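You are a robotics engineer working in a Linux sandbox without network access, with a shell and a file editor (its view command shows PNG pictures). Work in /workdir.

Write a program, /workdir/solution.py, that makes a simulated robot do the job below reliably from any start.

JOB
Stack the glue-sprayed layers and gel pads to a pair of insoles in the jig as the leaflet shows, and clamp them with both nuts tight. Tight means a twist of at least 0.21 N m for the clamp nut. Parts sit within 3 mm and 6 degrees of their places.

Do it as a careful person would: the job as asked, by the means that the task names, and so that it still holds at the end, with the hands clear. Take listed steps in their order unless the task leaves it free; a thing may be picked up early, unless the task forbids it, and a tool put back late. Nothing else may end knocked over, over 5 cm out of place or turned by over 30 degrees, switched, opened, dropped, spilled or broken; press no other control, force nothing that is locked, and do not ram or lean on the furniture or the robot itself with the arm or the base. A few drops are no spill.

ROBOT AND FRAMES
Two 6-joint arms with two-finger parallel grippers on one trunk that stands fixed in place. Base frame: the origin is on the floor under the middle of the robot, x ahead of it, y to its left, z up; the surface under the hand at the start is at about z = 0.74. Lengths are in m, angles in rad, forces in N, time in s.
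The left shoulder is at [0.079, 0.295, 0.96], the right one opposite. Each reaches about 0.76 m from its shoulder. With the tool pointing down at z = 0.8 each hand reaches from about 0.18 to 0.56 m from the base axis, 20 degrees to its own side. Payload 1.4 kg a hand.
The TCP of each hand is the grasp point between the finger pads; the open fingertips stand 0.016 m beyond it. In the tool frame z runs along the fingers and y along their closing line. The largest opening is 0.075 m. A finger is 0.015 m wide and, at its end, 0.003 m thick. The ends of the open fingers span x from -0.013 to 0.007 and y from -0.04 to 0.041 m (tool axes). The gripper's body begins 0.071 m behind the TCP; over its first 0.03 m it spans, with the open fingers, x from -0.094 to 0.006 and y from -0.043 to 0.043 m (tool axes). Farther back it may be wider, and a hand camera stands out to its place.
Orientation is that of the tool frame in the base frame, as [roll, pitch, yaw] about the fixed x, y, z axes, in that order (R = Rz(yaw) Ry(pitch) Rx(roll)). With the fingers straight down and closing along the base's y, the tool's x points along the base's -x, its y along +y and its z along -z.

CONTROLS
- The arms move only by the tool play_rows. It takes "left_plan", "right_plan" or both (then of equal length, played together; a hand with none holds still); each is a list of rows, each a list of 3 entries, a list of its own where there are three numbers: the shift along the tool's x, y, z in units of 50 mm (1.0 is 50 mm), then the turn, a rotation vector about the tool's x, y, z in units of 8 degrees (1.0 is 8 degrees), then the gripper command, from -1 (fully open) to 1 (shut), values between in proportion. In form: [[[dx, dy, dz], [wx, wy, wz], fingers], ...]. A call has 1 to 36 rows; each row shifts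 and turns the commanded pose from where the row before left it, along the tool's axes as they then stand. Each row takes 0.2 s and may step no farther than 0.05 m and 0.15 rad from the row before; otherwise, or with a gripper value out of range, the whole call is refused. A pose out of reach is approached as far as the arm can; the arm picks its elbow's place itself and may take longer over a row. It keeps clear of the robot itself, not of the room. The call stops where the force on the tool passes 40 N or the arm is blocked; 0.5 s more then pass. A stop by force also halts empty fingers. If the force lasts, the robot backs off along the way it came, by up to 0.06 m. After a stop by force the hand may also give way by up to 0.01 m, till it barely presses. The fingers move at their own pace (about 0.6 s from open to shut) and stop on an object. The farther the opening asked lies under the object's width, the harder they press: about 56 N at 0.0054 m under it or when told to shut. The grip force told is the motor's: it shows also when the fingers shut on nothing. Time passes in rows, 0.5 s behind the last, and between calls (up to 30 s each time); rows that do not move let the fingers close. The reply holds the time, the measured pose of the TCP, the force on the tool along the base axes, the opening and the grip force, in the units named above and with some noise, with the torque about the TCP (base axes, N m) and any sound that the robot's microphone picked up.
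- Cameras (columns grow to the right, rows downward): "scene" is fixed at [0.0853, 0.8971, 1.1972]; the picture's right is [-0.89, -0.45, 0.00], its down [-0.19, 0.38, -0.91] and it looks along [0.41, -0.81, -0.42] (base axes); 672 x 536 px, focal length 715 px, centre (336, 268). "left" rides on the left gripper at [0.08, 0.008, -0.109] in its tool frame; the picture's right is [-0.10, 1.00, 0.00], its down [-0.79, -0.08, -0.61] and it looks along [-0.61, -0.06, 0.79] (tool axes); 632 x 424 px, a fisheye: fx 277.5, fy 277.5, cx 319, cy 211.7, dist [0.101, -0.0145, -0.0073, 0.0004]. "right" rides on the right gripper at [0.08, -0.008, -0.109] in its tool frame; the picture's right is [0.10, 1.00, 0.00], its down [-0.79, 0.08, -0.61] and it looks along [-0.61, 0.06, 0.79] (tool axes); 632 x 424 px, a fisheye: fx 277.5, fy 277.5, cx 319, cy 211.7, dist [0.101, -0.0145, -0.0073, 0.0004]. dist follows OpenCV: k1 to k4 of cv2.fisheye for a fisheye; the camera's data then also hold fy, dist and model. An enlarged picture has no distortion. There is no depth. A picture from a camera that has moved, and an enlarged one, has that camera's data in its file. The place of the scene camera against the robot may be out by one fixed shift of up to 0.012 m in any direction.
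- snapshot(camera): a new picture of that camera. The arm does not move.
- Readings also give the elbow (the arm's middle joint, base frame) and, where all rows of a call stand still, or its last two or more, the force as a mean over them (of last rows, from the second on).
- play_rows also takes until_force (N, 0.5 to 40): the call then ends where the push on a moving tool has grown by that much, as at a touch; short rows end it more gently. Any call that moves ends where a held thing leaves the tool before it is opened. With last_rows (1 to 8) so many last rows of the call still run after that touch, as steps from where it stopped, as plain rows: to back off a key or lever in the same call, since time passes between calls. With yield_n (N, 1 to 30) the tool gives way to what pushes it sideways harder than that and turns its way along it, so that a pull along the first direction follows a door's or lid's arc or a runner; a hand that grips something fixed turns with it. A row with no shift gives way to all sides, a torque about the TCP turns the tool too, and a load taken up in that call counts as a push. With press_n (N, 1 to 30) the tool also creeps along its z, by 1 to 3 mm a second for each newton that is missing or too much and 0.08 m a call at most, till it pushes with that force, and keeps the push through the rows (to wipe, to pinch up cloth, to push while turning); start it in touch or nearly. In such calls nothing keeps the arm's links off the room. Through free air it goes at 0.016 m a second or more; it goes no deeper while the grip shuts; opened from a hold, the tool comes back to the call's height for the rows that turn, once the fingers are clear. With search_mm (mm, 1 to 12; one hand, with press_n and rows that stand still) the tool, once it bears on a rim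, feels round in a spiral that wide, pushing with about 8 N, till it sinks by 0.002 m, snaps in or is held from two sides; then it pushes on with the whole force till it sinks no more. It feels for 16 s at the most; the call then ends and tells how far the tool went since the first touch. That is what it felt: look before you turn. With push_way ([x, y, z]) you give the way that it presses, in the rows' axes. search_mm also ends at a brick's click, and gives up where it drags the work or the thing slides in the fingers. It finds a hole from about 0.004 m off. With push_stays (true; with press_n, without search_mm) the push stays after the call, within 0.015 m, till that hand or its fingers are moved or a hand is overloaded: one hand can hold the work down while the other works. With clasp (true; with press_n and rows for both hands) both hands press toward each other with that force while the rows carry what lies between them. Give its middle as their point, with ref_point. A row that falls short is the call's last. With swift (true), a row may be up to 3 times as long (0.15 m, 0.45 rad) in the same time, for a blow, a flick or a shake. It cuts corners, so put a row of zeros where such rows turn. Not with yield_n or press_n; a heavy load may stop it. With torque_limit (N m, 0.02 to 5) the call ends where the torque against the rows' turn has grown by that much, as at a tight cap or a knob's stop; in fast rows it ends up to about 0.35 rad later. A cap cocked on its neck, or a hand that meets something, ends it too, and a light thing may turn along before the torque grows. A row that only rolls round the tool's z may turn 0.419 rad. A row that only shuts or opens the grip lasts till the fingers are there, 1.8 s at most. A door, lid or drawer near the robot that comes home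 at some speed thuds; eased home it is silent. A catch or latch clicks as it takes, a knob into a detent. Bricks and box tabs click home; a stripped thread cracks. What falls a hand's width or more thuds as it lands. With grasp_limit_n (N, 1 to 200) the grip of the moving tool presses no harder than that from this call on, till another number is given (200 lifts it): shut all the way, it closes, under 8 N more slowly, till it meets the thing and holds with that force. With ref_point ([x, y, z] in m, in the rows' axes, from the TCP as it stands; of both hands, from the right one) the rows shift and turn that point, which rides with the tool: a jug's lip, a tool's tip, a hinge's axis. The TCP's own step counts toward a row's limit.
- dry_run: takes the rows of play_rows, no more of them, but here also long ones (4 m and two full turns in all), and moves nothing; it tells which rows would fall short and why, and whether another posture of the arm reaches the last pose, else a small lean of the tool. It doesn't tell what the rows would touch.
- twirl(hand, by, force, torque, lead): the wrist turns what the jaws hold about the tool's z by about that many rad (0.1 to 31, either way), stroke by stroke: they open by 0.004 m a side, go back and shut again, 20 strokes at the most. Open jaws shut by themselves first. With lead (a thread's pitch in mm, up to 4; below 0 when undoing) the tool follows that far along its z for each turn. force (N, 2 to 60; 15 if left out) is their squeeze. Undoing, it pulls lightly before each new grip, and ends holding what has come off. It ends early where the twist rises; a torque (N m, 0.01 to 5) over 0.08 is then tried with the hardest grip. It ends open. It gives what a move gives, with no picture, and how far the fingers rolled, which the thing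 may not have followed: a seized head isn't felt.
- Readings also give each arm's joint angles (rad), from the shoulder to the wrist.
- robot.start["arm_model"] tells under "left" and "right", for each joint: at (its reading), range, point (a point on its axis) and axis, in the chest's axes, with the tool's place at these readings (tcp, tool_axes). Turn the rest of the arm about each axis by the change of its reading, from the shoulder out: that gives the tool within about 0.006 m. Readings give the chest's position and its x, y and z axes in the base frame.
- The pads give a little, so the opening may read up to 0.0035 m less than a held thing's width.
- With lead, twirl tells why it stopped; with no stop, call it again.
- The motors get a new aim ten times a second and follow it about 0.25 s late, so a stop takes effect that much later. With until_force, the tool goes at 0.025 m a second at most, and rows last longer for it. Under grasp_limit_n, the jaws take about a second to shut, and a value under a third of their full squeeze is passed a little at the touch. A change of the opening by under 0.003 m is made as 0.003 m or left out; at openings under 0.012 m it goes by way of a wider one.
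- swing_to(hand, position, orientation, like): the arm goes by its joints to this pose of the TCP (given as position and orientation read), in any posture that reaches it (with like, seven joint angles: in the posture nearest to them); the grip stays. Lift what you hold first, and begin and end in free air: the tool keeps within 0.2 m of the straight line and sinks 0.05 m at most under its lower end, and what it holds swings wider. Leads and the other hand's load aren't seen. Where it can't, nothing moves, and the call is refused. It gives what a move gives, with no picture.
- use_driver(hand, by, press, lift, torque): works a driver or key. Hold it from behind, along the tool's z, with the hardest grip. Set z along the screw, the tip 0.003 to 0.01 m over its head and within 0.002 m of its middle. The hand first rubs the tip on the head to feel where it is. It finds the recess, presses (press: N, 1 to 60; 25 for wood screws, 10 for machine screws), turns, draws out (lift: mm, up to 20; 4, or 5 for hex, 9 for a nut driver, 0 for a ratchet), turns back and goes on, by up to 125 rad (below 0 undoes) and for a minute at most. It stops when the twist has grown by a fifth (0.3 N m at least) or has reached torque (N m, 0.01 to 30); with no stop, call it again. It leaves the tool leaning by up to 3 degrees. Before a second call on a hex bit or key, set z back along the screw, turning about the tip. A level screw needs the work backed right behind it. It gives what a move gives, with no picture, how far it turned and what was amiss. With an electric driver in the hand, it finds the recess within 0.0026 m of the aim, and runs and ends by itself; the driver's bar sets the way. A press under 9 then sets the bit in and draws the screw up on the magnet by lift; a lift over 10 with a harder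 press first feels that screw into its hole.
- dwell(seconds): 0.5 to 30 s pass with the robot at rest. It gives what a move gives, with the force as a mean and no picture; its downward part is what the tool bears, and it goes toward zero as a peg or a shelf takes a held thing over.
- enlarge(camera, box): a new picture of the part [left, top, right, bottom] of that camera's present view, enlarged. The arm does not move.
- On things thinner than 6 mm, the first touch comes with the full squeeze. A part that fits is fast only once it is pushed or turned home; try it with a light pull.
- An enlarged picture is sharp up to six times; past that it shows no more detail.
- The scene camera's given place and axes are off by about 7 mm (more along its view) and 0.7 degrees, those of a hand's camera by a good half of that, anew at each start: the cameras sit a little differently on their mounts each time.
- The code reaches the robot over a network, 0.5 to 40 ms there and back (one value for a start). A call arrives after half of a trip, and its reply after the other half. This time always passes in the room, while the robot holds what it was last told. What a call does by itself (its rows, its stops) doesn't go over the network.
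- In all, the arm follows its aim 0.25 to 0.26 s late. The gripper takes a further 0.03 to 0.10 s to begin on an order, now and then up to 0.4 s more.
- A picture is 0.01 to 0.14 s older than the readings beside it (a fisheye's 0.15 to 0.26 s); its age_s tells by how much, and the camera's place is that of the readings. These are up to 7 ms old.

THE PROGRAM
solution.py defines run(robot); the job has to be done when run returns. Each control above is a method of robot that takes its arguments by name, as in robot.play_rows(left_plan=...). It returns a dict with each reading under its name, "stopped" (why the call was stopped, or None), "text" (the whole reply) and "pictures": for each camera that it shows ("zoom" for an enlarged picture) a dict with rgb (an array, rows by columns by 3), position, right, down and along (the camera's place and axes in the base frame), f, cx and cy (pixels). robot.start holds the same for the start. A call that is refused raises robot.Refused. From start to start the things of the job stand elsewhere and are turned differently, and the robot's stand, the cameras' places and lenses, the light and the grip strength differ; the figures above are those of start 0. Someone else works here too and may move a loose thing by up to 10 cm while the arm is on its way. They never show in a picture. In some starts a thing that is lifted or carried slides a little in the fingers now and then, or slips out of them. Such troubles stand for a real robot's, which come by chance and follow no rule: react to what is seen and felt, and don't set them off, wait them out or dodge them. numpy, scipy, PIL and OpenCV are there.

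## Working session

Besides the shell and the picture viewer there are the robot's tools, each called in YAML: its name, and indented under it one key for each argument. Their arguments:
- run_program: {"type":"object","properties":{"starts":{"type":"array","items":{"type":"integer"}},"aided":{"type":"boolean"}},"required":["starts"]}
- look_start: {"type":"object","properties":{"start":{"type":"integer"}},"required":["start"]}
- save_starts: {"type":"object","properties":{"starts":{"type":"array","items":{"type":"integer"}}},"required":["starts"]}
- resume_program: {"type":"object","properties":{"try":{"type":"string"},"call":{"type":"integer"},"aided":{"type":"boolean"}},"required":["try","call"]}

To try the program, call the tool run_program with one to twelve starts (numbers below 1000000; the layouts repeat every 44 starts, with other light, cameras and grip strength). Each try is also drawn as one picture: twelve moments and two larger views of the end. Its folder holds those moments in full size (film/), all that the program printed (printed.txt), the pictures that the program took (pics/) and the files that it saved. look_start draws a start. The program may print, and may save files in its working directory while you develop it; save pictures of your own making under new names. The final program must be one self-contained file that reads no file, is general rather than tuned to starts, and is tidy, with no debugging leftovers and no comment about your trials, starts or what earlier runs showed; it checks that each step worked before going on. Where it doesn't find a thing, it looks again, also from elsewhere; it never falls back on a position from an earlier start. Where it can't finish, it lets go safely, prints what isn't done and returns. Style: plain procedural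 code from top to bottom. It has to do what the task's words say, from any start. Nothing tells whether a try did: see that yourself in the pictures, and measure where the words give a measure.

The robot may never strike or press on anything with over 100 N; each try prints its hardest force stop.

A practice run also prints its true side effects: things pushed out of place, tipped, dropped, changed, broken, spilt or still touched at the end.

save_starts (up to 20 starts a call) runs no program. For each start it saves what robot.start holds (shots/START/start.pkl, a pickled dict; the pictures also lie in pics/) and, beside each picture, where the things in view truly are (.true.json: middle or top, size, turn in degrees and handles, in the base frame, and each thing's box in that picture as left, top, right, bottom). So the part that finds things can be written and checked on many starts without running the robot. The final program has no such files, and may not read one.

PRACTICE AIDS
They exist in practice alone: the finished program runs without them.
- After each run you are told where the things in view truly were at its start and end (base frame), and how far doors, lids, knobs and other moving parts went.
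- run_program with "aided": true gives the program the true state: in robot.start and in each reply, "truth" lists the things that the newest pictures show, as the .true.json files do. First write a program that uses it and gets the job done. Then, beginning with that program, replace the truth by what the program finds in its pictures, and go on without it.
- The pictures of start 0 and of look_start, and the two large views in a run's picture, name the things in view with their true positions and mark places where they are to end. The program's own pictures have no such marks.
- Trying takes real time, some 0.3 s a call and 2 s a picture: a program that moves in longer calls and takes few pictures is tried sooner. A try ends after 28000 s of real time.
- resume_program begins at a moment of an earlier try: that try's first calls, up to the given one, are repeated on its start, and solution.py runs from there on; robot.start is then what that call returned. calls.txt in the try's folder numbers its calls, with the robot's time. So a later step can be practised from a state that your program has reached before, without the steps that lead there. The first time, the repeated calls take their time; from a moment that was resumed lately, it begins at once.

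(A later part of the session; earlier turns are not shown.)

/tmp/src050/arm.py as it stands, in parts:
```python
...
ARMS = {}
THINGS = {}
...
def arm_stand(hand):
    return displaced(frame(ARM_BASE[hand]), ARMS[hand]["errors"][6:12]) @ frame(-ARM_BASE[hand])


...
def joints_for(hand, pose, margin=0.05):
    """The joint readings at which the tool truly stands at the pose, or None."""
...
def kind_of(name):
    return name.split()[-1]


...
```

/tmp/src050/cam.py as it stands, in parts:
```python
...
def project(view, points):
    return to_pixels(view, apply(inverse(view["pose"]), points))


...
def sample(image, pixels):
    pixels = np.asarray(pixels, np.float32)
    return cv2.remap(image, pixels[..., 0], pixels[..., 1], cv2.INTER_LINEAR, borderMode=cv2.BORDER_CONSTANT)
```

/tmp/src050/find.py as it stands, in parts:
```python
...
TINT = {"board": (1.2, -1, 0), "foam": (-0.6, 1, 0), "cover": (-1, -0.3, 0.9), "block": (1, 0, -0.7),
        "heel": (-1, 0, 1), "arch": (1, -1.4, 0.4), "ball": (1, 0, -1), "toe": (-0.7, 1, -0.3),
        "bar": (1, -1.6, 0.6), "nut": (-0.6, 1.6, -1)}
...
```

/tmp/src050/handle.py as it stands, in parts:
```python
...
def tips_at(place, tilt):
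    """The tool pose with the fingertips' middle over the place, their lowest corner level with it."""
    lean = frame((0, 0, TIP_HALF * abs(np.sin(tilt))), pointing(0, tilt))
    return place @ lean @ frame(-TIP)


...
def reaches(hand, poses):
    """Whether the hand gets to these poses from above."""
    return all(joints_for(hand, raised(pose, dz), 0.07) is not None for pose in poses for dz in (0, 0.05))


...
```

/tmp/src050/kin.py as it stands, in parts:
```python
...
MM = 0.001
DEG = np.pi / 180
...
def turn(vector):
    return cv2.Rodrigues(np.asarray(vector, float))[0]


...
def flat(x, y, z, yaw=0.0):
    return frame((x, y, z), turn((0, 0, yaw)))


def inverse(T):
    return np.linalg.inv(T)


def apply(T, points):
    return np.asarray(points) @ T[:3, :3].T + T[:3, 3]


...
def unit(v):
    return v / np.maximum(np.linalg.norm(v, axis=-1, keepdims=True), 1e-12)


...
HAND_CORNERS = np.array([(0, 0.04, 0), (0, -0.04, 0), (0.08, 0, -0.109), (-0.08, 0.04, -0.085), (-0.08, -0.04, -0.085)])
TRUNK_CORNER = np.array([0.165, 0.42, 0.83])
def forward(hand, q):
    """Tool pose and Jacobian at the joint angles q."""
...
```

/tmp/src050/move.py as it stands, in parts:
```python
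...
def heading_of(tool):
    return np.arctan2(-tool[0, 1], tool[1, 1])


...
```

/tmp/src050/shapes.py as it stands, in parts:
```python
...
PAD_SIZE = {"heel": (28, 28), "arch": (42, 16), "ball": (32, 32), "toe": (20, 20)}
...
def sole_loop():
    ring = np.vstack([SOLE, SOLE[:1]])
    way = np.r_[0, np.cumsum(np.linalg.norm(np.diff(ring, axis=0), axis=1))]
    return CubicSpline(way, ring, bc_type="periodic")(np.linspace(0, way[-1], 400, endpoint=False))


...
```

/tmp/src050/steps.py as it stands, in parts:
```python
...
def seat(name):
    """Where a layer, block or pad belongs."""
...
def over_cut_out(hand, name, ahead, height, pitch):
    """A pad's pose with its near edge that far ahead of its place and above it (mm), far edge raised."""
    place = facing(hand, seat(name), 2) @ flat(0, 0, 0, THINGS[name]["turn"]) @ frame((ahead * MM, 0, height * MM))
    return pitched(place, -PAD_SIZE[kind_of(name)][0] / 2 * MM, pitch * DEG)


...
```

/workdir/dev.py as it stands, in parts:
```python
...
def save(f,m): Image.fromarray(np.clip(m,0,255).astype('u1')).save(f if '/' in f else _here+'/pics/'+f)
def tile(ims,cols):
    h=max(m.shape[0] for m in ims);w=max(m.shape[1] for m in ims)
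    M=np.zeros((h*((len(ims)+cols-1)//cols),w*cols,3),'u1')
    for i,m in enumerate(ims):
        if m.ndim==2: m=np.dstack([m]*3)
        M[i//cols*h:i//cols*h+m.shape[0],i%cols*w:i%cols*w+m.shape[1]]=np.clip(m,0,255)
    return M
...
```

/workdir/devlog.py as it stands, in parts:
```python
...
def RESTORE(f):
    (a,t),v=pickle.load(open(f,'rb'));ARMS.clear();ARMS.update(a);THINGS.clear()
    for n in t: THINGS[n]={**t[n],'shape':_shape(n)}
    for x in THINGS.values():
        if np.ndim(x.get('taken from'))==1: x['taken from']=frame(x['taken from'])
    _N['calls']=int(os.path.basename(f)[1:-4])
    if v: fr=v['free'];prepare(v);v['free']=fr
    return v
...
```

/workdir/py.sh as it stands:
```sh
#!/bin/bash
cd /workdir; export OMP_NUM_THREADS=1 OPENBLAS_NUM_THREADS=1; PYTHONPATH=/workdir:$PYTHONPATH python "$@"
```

View /workdir/pics/a.png

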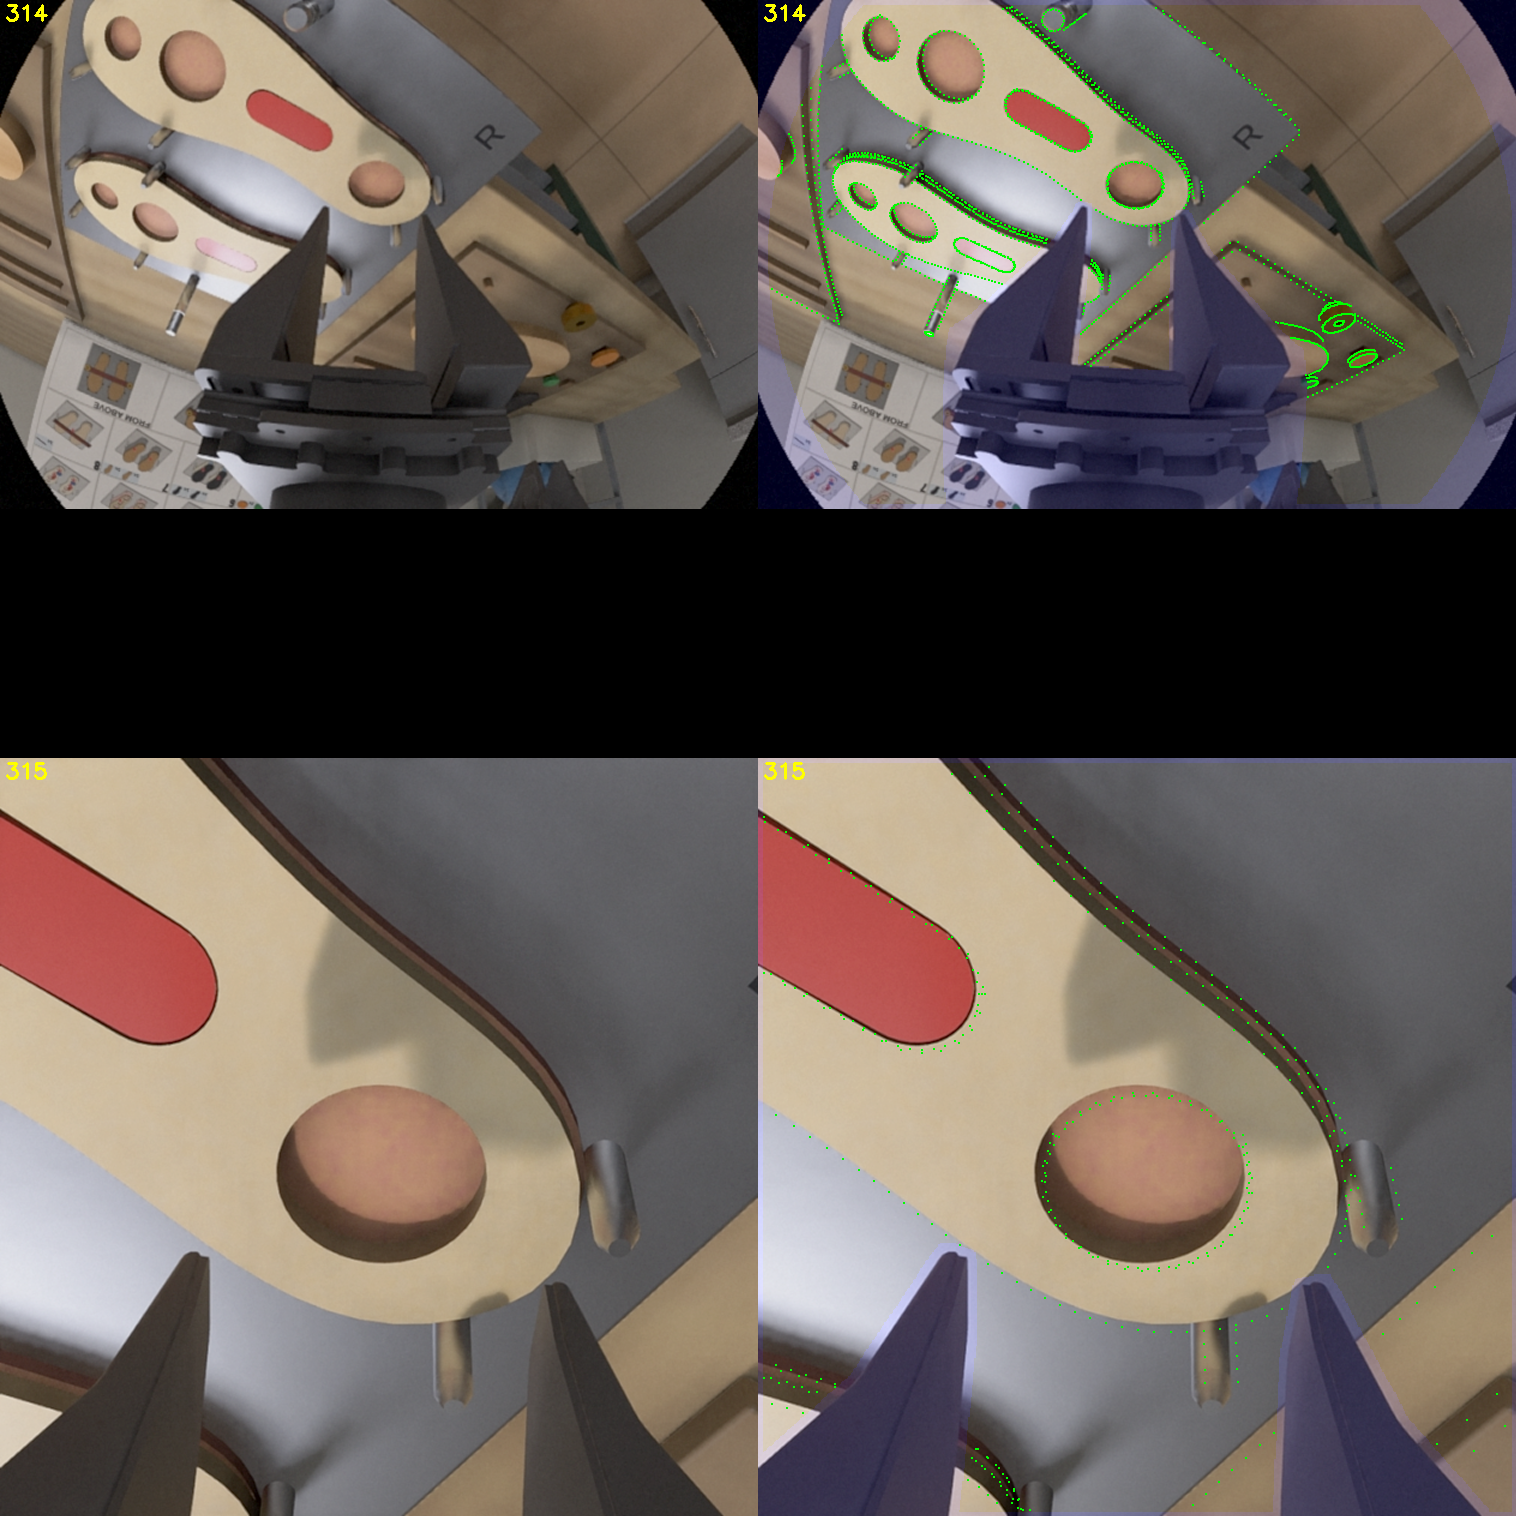

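```bash
cd /workdir; cat > /tmp/col.py <<'EOF'
from dev import *
import re
out=[]
for run in sorted(glob.glob('runs/04[3-9]*')+glob.glob('runs/050*')):
    if not os.path.exists(run+'/log.txt'): continue
    for l in open(run+'/log.txt'):
        m=re.match(r'\[(\d+)\] PAD (\w+ \w+) (\S+) (\S+)',l)
        if not m or float(m[4])>=0.05: continue
        f=f'{run}/st/v{int(m[1]):03d}.pkl'
        if not os.path.exists(f): continue
        v=RESTORE(f);name=m[2];side=name.split()[0]
        for k in PAD_SIZE:
            n=side+' '+k
            filled=THINGS[n]['on']==side+' foam'
            if filled and n!=name: continue
            rim=THINGS[n]['shape']['slabs'][0]['points']
            def col(p):
                px=project(v,apply(seat(n),p+[0,0,0.005]))[None];ok=sample(v['free'],px)[0]>250
                return np.median(sample(v['smooth'],px)[0][ok],0) if ok.mean()>0.7 else None
            a=col(np.vstack([rim*s for s in(0.2,0.4,0.6)]));b=col(rim+unit(rim)*0.0035)
            if a is None or b is None: continue
            out.append((run[5:],int(m[1]),k,filled,a,b))
pickle.dump(out,open('/tmp/col.pkl','wb'))
EOF
./py.sh /tmp/col.py; cat > /tmp/col2.py <<'EOF'
from dev import *
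out=pickle.load(open('/tmp/col.pkl','rb'))
for k in PAD_SIZE:
    t=lambda o:(np.log(o[4]+12)-np.log(o[5]+12))@TINT[k]
    F=sorted([(round(float(t(o)),2),o[0],o[1]) for o in out if o[2]==k and o[3]]);E=sorted([(round(float(t(o)),2),o[0],o[1],o[2]) for o in out if not o[3]])
    print(k,len(F),'filled',F[:8],F[len(F)//2][0],F[-1][0]);print('   empty',len(E),E[0][0],E[len(E)//2][0],E[-4:])
EOF
./py.sh /tmp/col2.py
```

```text
heel 86 filled [(-0.24, '050_start60', 315), (0.05, '046_start7', 240), (0.07, '050_start44', 271), (0.17, '046_start15', 250), (0.21, '048_start15', 248), (0.22, '046_start15', 217), (0.24, '050_start61', 296), (0.28, '048_start33', 252)] 0.88 1.59
   empty 107 -0.49 -0.07 [(0.02, '046_start16', 329, 'ball'), (0.03, '046_start15', 271, 'ball'), (0.03, '049_start56', 311, 'ball'), (0.06, '050_start61', 276, 'ball')]
arch 86 filled [(0.01, '046_start15', 177), (0.04, '046_start15', 197), (0.06, '050_start44', 189), (0.09, '049_start56', 224), (0.11, '048_start0', 221), (0.15, '046_start33', 195), (0.15, '048_start1', 203), (0.15, '048_start33', 195)] 0.5 1.07
   empty 107 0.07 0.16 [(0.24, '049_start52', 280, 'ball'), (0.24, '049_start55', 298, 'ball'), (0.25, '050_start55', 284, 'ball'), (0.26, '050_start52', 300, 'ball')]
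ball 82 filled [(-0.07, '048_start0', 382), (-0.07, '050_start61', 393), (-0.06, '048_start15', 377), (-0.04, '046_start7', 350), (-0.04, '050_start66', 362), (-0.03, '046_start7', 325), (-0.02, '046_start13', 264), (-0.02, '048_start18', 382)] 0.14 1.21
   empty 107 -0.06 0.07 [(0.41, '049_start13', 128, 'toe'), (0.43, '046_start33', 195, 'toe'), (0.43, '049_start46', 202, 'toe'), (0.49, '050_start44', 189, 'toe')]
toe 82 filled [(0.0, '046_start7', 284), (0.01, '050_start44', 302), (0.01, '050_start44', 326), (0.06, '050_start61', 371), (0.08, '046_start15', 271), (0.08, '048_start15', 315), (0.08, '048_start18', 361), (0.08, '048_start27', 275)] 0.19 0.7
   empty 107 -0.18 -0.12 [(-0.06, '046_start7', 220, 'ball'), (-0.06, '046_start7', 305, 'ball'), (-0.06, '050_start61', 276, 'ball'), (-0.05, '050_start44', 326, 'ball')]
```

```bash
cd /workdir; cat > /tmp/col.py <<'EOF'
from dev import *
import re
out=[]
def wall(view,name):
    outline=THINGS[name]["shape"]["slabs"][0]
    eye=apply(inverse(seat(name)),view["pose"][:3,3])
    far=outline["points"][np.cross(unit((eye-outline["points"])*[1,1,0]),outline["along"])[:,2]<-0.8]
    px=project(view,apply(seat(name),np.array([far+[0,0,z*MM] for z in(2.5,-2.5)])))
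    if (sample(view['free'],px)>250).mean()<0.9: return None
    wall,floor=np.log(sample(view["smooth"],px)+12)
    return float(np.median(np.linalg.norm(wall-floor,axis=1))),float(np.median(np.linalg.norm(px[0]-px[1],axis=1)))
for run in sorted(glob.glob('runs/04[3-9]*')+glob.glob('runs/050*')):
    if not os.path.exists(run+'/log.txt'): continue
    for l in open(run+'/log.txt'):
        m=re.match(r'\[(\d+)\] PAD (\w+ \w+) (\S+) (\S+)',l)
        if not m or float(m[4])>=0.05: continue
        f=f'{run}/st/v{int(m[1]):03d}.pkl'
        if not os.path.exists(f): continue
        v=RESTORE(f);name=m[2];side=name.split()[0]
        for k in PAD_SIZE:
            n=side+' '+k
            filled=THINGS[n]['on']==side+' foam'
            if filled and n!=name: continue
            w=wall(v,n)
            if w: out.append((round(w[0],2),round(w[1]),run[5:],int(m[1]),k,filled))
            elif filled: print('hidden',run,m[1])
F=sorted(o for o in out if o[-1]);E=sorted(o for o in out if not o[-1])
print(len(F),F[len(F)//2],*F[-10:],sep='\n');print(len(E),*E[:8],E[len(E)//2],sep='\n')
EOF
./py.sh /tmp/col.py
```

```text
336
(0.05, 17, '050_start60', 298, 'heel', True)
(0.26, 26, '049_start46', 266, 'toe', True)
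(0.26, 27, '048_start4', 299, 'toe', True)
(0.28, 26, '046_start0', 328, 'toe', True)
(0.3, 28, '046_start17', 342, 'toe', True)
(0.31, 29, '049_start62', 369, 'toe', True)
(0.32, 29, '046_start33', 319, 'toe', True)
(0.39, 26, '048_start9', 292, 'toe', True)
(0.39, 28, '050_start61', 347, 'toe', True)
(0.73, 17, '050_start52', 369, 'ball', True)
(1.13, 24, '046_start15', 288, 'toe', True)
222
(0.25, 23, '046_start27', 321, 'ball', False)
(0.26, 22, '048_start27', 297, 'ball', False)
(0.29, 20, '048_start27', 197, 'heel', False)
(0.38, 21, '046_start15', 197, 'heel', False)
(0.39, 23, '046_start27', 223, 'heel', False)
(0.41, 23, '049_start56', 224, 'heel', False)
(0.41, 24, '049_start56', 346, 'ball', False)
(0.44, 21, '046_start0', 310, 'ball', False)
(0.93, 18, '046_start13', 119, 'heel', False)
```

```bash
cd /workdir; cat > /tmp/v.py <<'EOF'
from dev import *
ims=[]
for r,k in [('050_start52',369),('046_start15',288),('050_start61',347),('046_start27',321),('048_start27',197),('046_start15',197)]:
    v=RESTORE(f'runs/{r}/st/v{k:03d}.pkl');ims.append(cv2.resize(v['rgb'],(420,420)))
save('a.png',tile(ims,3))
EOF
./py.sh /tmp/v.py
```

```text
(no output)
```

View /workdir/pics/a.png

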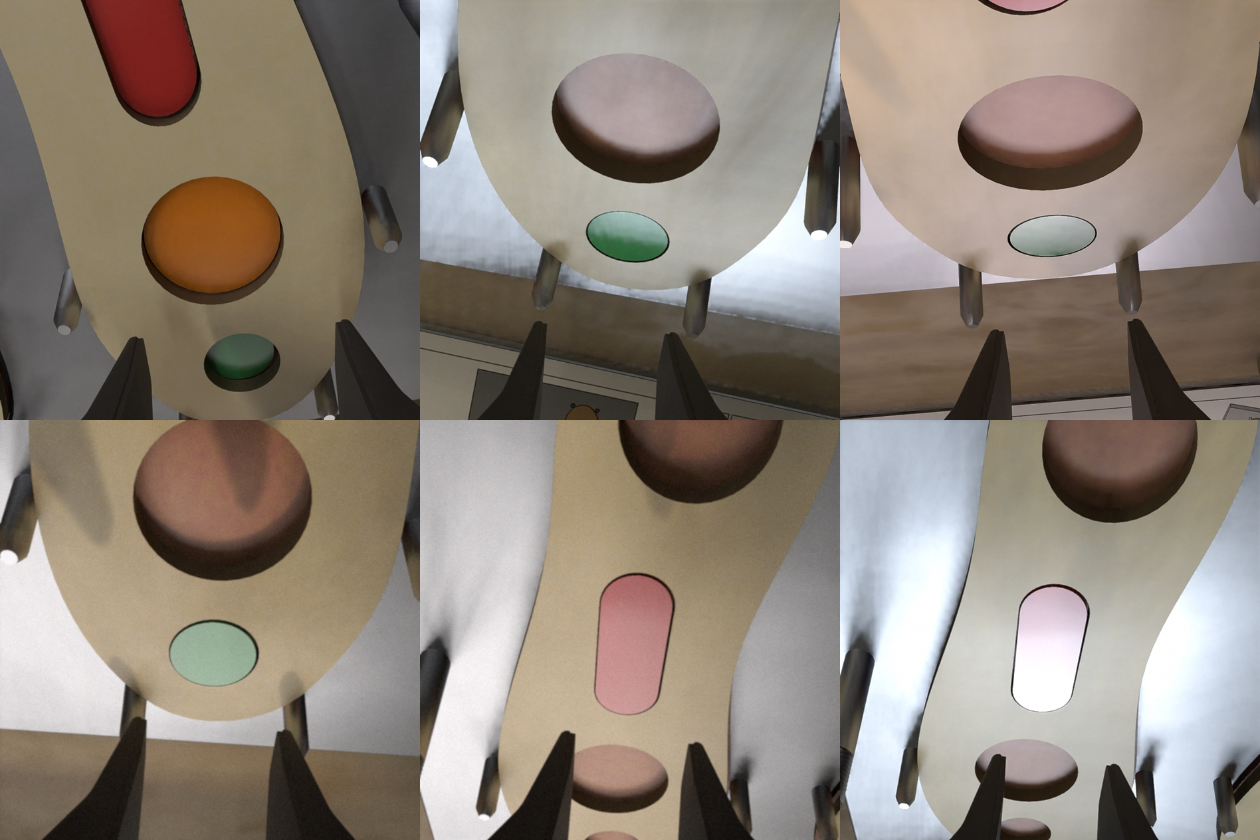

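```bash
cd /workdir; cat > /tmp/col.py <<'EOF'
from dev import *
import re
out=[]
def wall(view,name):
    outline=THINGS[name]["shape"]["slabs"][0]
    eye=apply(inverse(seat(name)),view["pose"][:3,3])
    far=outline["points"][np.cross(unit((eye-outline["points"])*[1,1,0]),outline["along"])[:,2]<-0.8]
    px=project(view,apply(seat(name),np.array([far+[0,0,2.5*MM],far+[0,0,8*MM],0.2*far+[0,0,5*MM]])))
    if (sample(view['free'],px)>250).mean()<0.9: return None
    wall,top,middle=np.median(np.log(sample(view["smooth"],px)+12),axis=1)
    return float(np.mean(top-wall)),float((middle-top)@TINT[kind_of(name)]),float((wall-top)@TINT[kind_of(name)]),float(np.mean(middle-wall))
for run in sorted(glob.glob('runs/04[3-9]*')+glob.glob('runs/050*')):
    if not os.path.exists(run+'/log.txt'): continue
    for l in open(run+'/log.txt'):
        m=re.match(r'\[(\d+)\] PAD (\w+ \w+) (\S+) (\S+)',l)
        if not m or float(m[4])>=0.05: continue
        f=f'{run}/st/v{int(m[1]):03d}.pkl'
        if not os.path.exists(f): continue
        v=RESTORE(f);name=m[2];side=name.split()[0]
        for k in PAD_SIZE:
            n=side+' '+k
            filled=THINGS[n]['on']==side+' foam'
            if filled and n!=name: continue
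            w=wall(v,n)
            if w: out.append((*np.round(w,2).tolist(),run[5:],int(m[1]),k,filled))
            elif filled: print('hidden',run,m[1])
pickle.dump(out,open('/tmp/col.pkl','wb'))
E=sorted(o for o in out if not o[-1]);print(*E[:5],sep='\n');print(min(o[3] for o in E))
for k in PAD_SIZE:
    e=[o for o in E if o[-2]==k];f=sorted([o for o in out if o[-1] and o[-2]==k and o[0]>0.35],key=lambda o:max(o[1:3]))
    print(k,'empty max tint',e and (max(o[1] for o in e),max(o[2] for o in e)),'filled dark',len(f),*f[:4],sep='\n  ')
EOF
./py.sh /tmp/col.py
```

```text
(0.72, 0.17, 0.1, 0.52, '048_start4', 299, 'ball', False)
(0.74, 0.17, 0.07, 0.52, '050_start52', 339, 'ball', False)
(0.74, 0.2, 0.13, 0.5, '050_start55', 284, 'ball', False)
(0.75, -0.23, -0.12, 0.43, '050_start55', 208, 'heel', False)
(0.75, 0.23, 0.12, 0.5, '049_start52', 280, 'ball', False)
0.04
heel
  empty max tint
  (-0.12, -0.06)
  filled dark
  33
  (1.15, -0.24, -0.2, 0.86, '050_start60', 315, 'heel', True)
  (0.38, 1.19, 1.13, -0.03, '048_start16', 339, 'heel', True)
  (0.46, 1.27, 1.08, -0.08, '048_start1', 234, 'heel', True)
  (0.48, 1.29, 1.25, -0.04, '050_start44', 249, 'heel', True)
arch
  empty max tint
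  []
  filled dark
  20
  (0.36, 0.56, 0.5, -0.04, '048_start16', 224, 'arch', True)
  (0.39, 0.65, 0.61, -0.03, '050_start60', 230, 'arch', True)
  (0.38, 0.72, 0.66, 0.02, '049_start20', 308, 'arch', True)
  (0.48, 0.78, 0.65, -0.22, '049_start71', 210, 'arch', True)
ball
  empty max tint
  (0.33, 0.54)
  filled dark
  6
  (0.37, 0.9, 0.89, -0.05, '046_start16', 389, 'ball', True)
  (0.44, 1.1, 1.04, 0.05, '046_start16', 410, 'ball', True)
  (0.4, 1.1, 1.05, 0.05, '048_start16', 450, 'ball', True)
  (0.45, 1.13, 1.06, -0.1, '050_start60', 452, 'ball', True)
toe
  empty max tint
  []
  filled dark
  19
  (0.37, 0.26, 0.31, 0.11, '048_start9', 292, 'toe', True)
  (0.41, 0.39, 0.38, 0.0, '048_start16', 381, 'toe', True)
  (0.41, 0.42, 0.42, 0.03, '046_start13', 204, 'toe', True)
  (0.42, 0.42, 0.41, 0.03, '048_start13', 256, 'toe', True)
```

```bash
cd /workdir; cat > /tmp/ap.py <<'EOF'
from dev import *
L=sole_loop()
for x in (-70,-66,-62,-58,-50,-42,-34,-26,-20,-14):
    best=None
    for yaw in np.arange(-10,20,0.5):
        R=turn((0,0,yaw*DEG))[:2,:2];y0=np.mean([L[(abs(L[:,0]-x)<1)&(s*(L[:,1]+5)>0),1].mean() for s in(1,-1)])
        p=(L-[x,y0])@R;up=p[(abs(p[:,0])<6)&(p[:,1]>0)];lo=p[(abs(p[:,0])<6)&(p[:,1]<0)]
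        a,b=np.polyfit(*up.T,1)[0],np.polyfit(*lo.T,1)[0]
        if best is None or abs(a+b)<best[0]: best=(abs(a+b),yaw,round(y0,1),round(up[:,1].max()-lo[:,1].min(),1),round((a-b)/DEG,1))
    print(x,best[1:])
EOF
./py.sh /tmp/ap.py; grep -h "grasp\|JIG AT\|MISHAP" runs/050_start64/log.txt | head -24 | tr '\n' ';'; echo; grep -h "grasp\|JIG AT\|MISHAP" runs/049_start20/log.txt | tr '\n' ';'; echo; ./py.sh mock.py "[176,180,184]" "[(0.45,-0.09),(0.465,-0.09),(0.48,-0.09)]" v
```

```text
-70 (np.float64(3.0), np.float64(-7.5), np.float64(49.8), np.float64(17.3))
-66 (np.float64(4.5), np.float64(-7.4), np.float64(50.0), np.float64(8.9))
-62 (np.float64(5.0), np.float64(-7.1), np.float64(50.0), np.float64(2.2))
-58 (np.float64(6.0), np.float64(-6.8), np.float64(50.0), np.float64(-2.5))
-50 (np.float64(7.0), np.float64(-6.0), np.float64(49.7), np.float64(-6.5))
-42 (np.float64(8.0), np.float64(-4.9), np.float64(48.9), np.float64(-5.1))
-34 (np.float64(9.0), np.float64(-3.6), np.float64(48.2), np.float64(-0.0))
-26 (np.float64(9.0), np.float64(-2.0), np.float64(49.3), np.float64(7.2))
-20 (np.float64(7.5), np.float64(-1.0), np.float64(50.9), np.float64(12.5))
-14 (np.float64(6.0), np.float64(-0.1), np.float64(52.9), np.float64(17.2))
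[44] nut grasp 20.00 0.00 0.00;[75] grasp bar 4.00 0.00;[86] grasp jig 8.00 0.00;[94] grasp jig 0.00 0.00;[117] JIG AT [348 -88.7] -178.15 684/0.88;[119] grasp left board 0.00 0.00;[128] grasp left board 28.00 -6.00;[152] grasp right board 0.00 0.00;[161] grasp right board 0.00 0.00;[180] grasp left foam 0.00 0.00;[190] grasp left foam 28.00 -6.00;[213] grasp right foam 0.00 0.00;[222] grasp right foam 0.00 0.00;[238] grasp left arch 2.00 0.00;[270] grasp right arch 0.00 0.00;[308] grasp left heel 10.00 0.00;[331] grasp right heel 0.00 0.00;[366] MISHAP the left hand can't reach the left toe and its place;[367] MISHAP the left hand can't reach the left toe and its place;[368] MISHAP the left hand can't reach the left toe and its place;[369] MISHAP the left hand can't reach the left toe and its place;[370] MISHAP the left hand can't reach the left toe and its place;[371] MISHAP the left hand can't reach the left toe and its place;[372] MISHAP the left hand can't reach the left toe and its place;
[44] nut grasp 21.17 0.00 0.00;[65] grasp bar 4.00 0.00;[77] grasp jig 8.00 0.00;[82] grasp jig 0.00 0.00;[105] JIG AT [346 -84.6] -177.66 688/0.89;[107] grasp left board 0.00 0.00;[116] grasp left board 32.00 -6.00;[123] MISHAP stopped in row 9 (left hand): the held thing left the tool; the commanded pose is now the measured one;[132] grasp left board 32.00 0.00;[152] grasp right board 0.00 0.00;[161] grasp right board 0.00 0.00;[176] MISHAP stopped in row 14 (right hand): the held thing left the tool; the commanded pose is now the measured one;[186] grasp right board 0.00 0.00;[192] MISHAP stopped in row 8 (right hand): the held thing left the tool; the commanded pose is now the measured one;[201] grasp right board 0.00 0.00;[223] grasp left foam 0.00 0.00;[232] grasp left foam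 32.00 -6.00;[255] grasp right foam 0.00 0.00;[264] grasp right foam 0.00 0.00;[281] grasp left arch 6.00 0.00;[310] grasp right arch 0.00 0.00;[329] grasp left heel 14.00 0.00;[349] grasp right heel 0.00 0.00;[367] grasp left toe 0.00 0.00;[390] MISHAP the arm fell short of a pose;[399] grasp right toe 0.00 0.00;[441] grasp left ball 0.00 0.00;[472] grasp right ball 0.00 0.00;[503] grasp left cover 0.00 0.00;[512] grasp left cover 34.00 -12.00;[533] grasp right cover 0.00 0.00;[546] grasp right cover 0.00 0.00;[566] grasp left block 34.00 0.00;[583] grasp right block 0.00 0.00;[597] grasp bar 4.00 0.00;[912] grasp jig 4.00 0.00;[916] grasp jig 0.00 0.00;[937] JIG AT [447 -85.1] -177.81 381/0.61;
0.45 -0.09 176 ok [   0. -140.   50.] [  0. -74. 116.] bba0 jji8 jji0 lbo0 lbo32/-6 rbo0 rbo0 lfo0 lfo32/-6 rfo0 rfo0 lar8 rar0 lhe16 rhe0 lto0 rto0 lba0 rba0 lco0 lco32/-6 rco0 rco0 lbl34 rbl0 bba0 jji6 jji0
0.465 -0.09 176 ok [   0. -140.   50.] [  0. -74. 116.] bba2 jji10 jji0 lbo0 lbo32/-6 rbo0 rbo0 lfo0 lfo32/-6 rfo0 rfo0 lar8 rar0 lhe16 rhe0 lto0 rto0 lba0 rba0 lco0 lco32/-6 rco0 rco0 lbl34 rbl0 bba2 jji8 jji0
0.48 -0.09 176 ok [   0. -139.   51.] [  0. -74. 116.] bba6 jji14 jji0 lbo0 lbo32 rbo0 rbo0 lfo0 lfo32 rfo0 rfo0 lar8 rar0 lhe16 rhe0 lto0 rto0 lba0 rba0 lco0 lco34/-6 rco0 rco0 lbl34 rbl0 bba6 jji10 jji0
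0.45 -0.09 180 ok [   0. -140.   50.] [  0. -74. 116.] bba0 jji6 jji0 lbo0 lbo34/-6 rbo0 rbo0 lfo0 lfo34/-6 rfo0 rfo0 lar8 rar0 lhe16 rhe0 lto0 rto0 lba0 rba0 lco0 lco34/-6 rco0 rco0 lbl36 rbl0 bba0 jji4 jji0
0.465 -0.09 180 ok [   0. -140.   50.] [  0. -74. 116.] bba2 jji10 jji0 lbo0 lbo34/-6 rbo0 rbo0 lfo0 lfo34/-6 rfo0 rfo0 lar8 rar0 lhe16 rhe0 lto0 rto0 lba0 rba0 lco0 lco34/-6 rco0 rco0 lbl36 rbl0 bba2 jji6 jji0
0.48 -0.09 180 ok [   0. -140.   50.] [  0. -75. 115.] bba6 jji12 jji0 lbo0 lbo36/-6 rbo0 rbo0 lfo0 lfo36/-6 rfo0 rfo0 lar10 rar0 lhe18 rhe0 lto0 rto0 lba0 rba0 lco0 lco36/-6 rco0 rco0 lbl38 rbl0 bba6 jji10 jji0
0.45 -0.09 184 ok [   0. -141.   49.] [  0. -75. 115.] bba0 jji6 jji0 lbo0 lbo38/-12 rbo0 rbo0 lfo0 lfo38/-12 rfo0 rfo0 lar10 rar0 lhe18 rhe0 lto0 rto0 lba0 rba0 lco0 lco38/-12 rco0 rco0 lbl40 rbl0 bba0 jji2 jji0
0.465 -0.09 184 ok [   0. -141.   49.] [  0. -75. 115.] bba2 jji8 jji0 lbo0 lbo38/-6 rbo0 rbo0 lfo0 lfo38/-6 rfo0 rfo0 lar10 rar0 lhe18 rhe0 lto0 rto0 lba0 rba0 lco0 lco38/-6 rco0 rco0 lbl40 rbl0 bba2 jji6 jji0
0.48 -0.09 184 ok [   0. -140.   50.] [  0. -75. 115.] bba6 jji10 jji0 lbo0 lbo40/-6 rbo0 rbo0 lfo0 lfo40/-6 rfo0 rfo0 lar12 rar0 lhe18 rhe0 lto0 rto0 lba0 rba0 lco0 lco40/-6 rco0 rco0 lbl42 rbl0 bba6 jji8 jji0
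```

```bash
cd /workdir; ls runs/050_start64/st | tail -3; cat > /tmp/d.py <<'EOF'
from dev import *
RESTORE(sorted(glob.glob('runs/050_start64/st/c*'))[-2])
h,n='left','left toe'
print(ARMS[h]['errors'],THINGS[n]['pose'],seat(n))
for a in (0,-20,-35,-50,-65,-80,-95):
    THINGS[n]['turn']=a*DEG
    goals=[THINGS[n]['pose']]+[over_cut_out(h,n,ah,0,p) for ah,p in((10,14),(10,20),(-5,22))]
    print(a,[''.join('%d'%reaches(h,[g@tips_at(flat(2.5*MM,0,1.2*MM),t*DEG)]) for g in goals) for t in (-8,-4,0,2,4,8,12,16,20)])
print(joints_for(h,THINGS[n]['pose']@tips_at(flat(2.5*MM,0,1.2*MM),0),0.01))
EOF
./py.sh /tmp/d.py
```

```text
v353.pkl
v363.pkl
v364.pkl
[ 0.001  0.01   0.006  0.032 -0.04  -0.037  0.006 -0.014 -0.004 -0.002 -0.015  0.053 -0.003  0.     0.001 -0.    -0.006  0.009] [[ 0.996 -0.092 -0.     0.379]
 [ 0.092  0.996 -0.     0.289]
 [-0.     0.     1.     0.755]
 [ 0.     0.     0.     1.   ]] [[-0.999  0.048  0.     0.274]
 [-0.048 -0.999  0.    -0.141]
 [ 0.     0.     1.     0.756]
 [ 0.     0.     0.     1.   ]]
0 ['1100', '1000', '1000', '1000', '1000', '1000', '1000', '1000', '1000']
-20 ['1100', '1000', '1000', '1000', '1000', '1000', '1000', '1000', '1000']
-35 ['1100', '1000', '1000', '1000', '1000', '1000', '1000', '1000', '1000']
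-50 ['1110', '1100', '1000', '1000', '1000', '1000', '1000', '1000', '1000']
-65 ['1110', '1110', '1100', '1100', '1100', '1000', '1000', '1000', '1000']
-80 ['1000', '1000', '1000', '1000', '1000', '1000', '1000', '1000', '1000']
-95 ['1000', '1000', '1000', '1000', '1000', '1000', '1000', '1000', '1000']
[-0.033  0.596  0.347 -0.976  0.042  0.107]
```

```bash
cd /workdir; cat >> /tmp/d.py <<'EOF'
import dev
G=dev.__dict__;mt=G['meets_trunk']
for a in (0,-35,-50,-65,-80,-95):
    THINGS[n]['turn']=a*DEG
    for ah,p in((10,14),(-5,22)):
        T=over_cut_out(h,n,ah,0,p)@tips_at(flat(2.5*MM,0,1.2*MM),0)
        G['meets_trunk']=lambda *a:False
        q=joints_for(h,T,0.0);Tr=forward(h,q)[0] if q is not None else None
        Ts=inverse(ARMS[h]["rest"] @ arm_stand(h)) @ T
        d=lambda T:np.linalg.norm(np.maximum(np.abs(apply(T,HAND_CORNERS))-TRUNK_CORNER,0),axis=1).min().round(3)
        print(a,ah,p,round(heading_of(T)/DEG),q,d(T),d(Ts),Tr is not None and d(Tr))
EOF
./py.sh /tmp/d.py | tail -12; grep -n "" runs/049_start20/log.txt | awk -F'[][]' '$2>=384 && $2<=398' | cut -c1-200 | grep -v look
```

```text
0 10 14 3 [-1.149  0.951 -0.361 -0.733  0.252  1.17 ] 0.035 0.034 0.034
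0 -5 22 3 [-1.231  0.877 -0.221 -0.834  0.392  1.239] 0.017 0.02 0.021
-35 10 14 -32 [-1.158  0.939 -0.335 -0.857  0.154  0.567] 0.043 0.034 0.034
-35 -5 22 -32 [-1.206  0.782 -0.028 -1.121  0.24   0.596] 0.018 0.02 0.02
-50 10 14 -47 [-1.163  0.937 -0.329 -0.885  0.097  0.316] 0.055 0.038 0.039
-50 -5 22 -47 [-1.19   0.762  0.014 -1.187  0.144  0.331] 0.03 0.019 0.02
-65 10 14 -62 [-1.169  0.936 -0.327 -0.896  0.035  0.067] 0.072 0.045 0.053
-65 -5 22 -62 [-1.172  0.755  0.03  -1.213  0.04   0.07 ] 0.054 0.033 0.035
-80 10 14 -77 [-1.175  0.937 -0.328 -0.89  -0.027 -0.181] 0.072 0.04 0.049
-80 -5 22 -77 [-1.154  0.76   0.02  -1.197 -0.065 -0.19 ] 0.068 0.037 0.047
-95 10 14 -92 [-1.18   0.938 -0.333 -0.865 -0.086 -0.432] 0.069 0.038 0.046
-95 -5 22 -92 [-1.137  0.777 -0.016 -1.141 -0.163 -0.454] 0.07 0.039 0.048
372:[385] PAD left toe 0.93 0.25 [0.3 1.8 0.9 11.3 -5.1 -0.0]
373:[387] settled 1 [0.7 1.0 -0.7]
374:[388] pushed [2.6 -0.5 0.7] [0.3 1.0 0.0]
375:[390] SAID (left hand out of reach, approached as far as the arm can: row 5 (row 5: the arm would meet the robot's body; short by 0.007 m and 0.017 rad))
376:[390] MISHAP the arm fell short of a pose
379:[397] PAD left toe 0.88 0.00 [1.1 -0.8 2.6 -2.5 3.3 0.1]
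380:[397] empty 13 0.08
381:[397] === checkpoint left toe clock 863.90 real 1238 cpu 93
382:[397] TRUE left toe [0.345, -0.087, 0.772] 91.00 left board+1 0.9,52.0,15,1,0 | left foam+1 0.9,53.0,19,1,0 | heel+1 -65.2,44.1,19,-178,0 | arch+1 -14.1,52.3,19,-179,0 | toe+1 72.9,52.7,19,-261,0 
```

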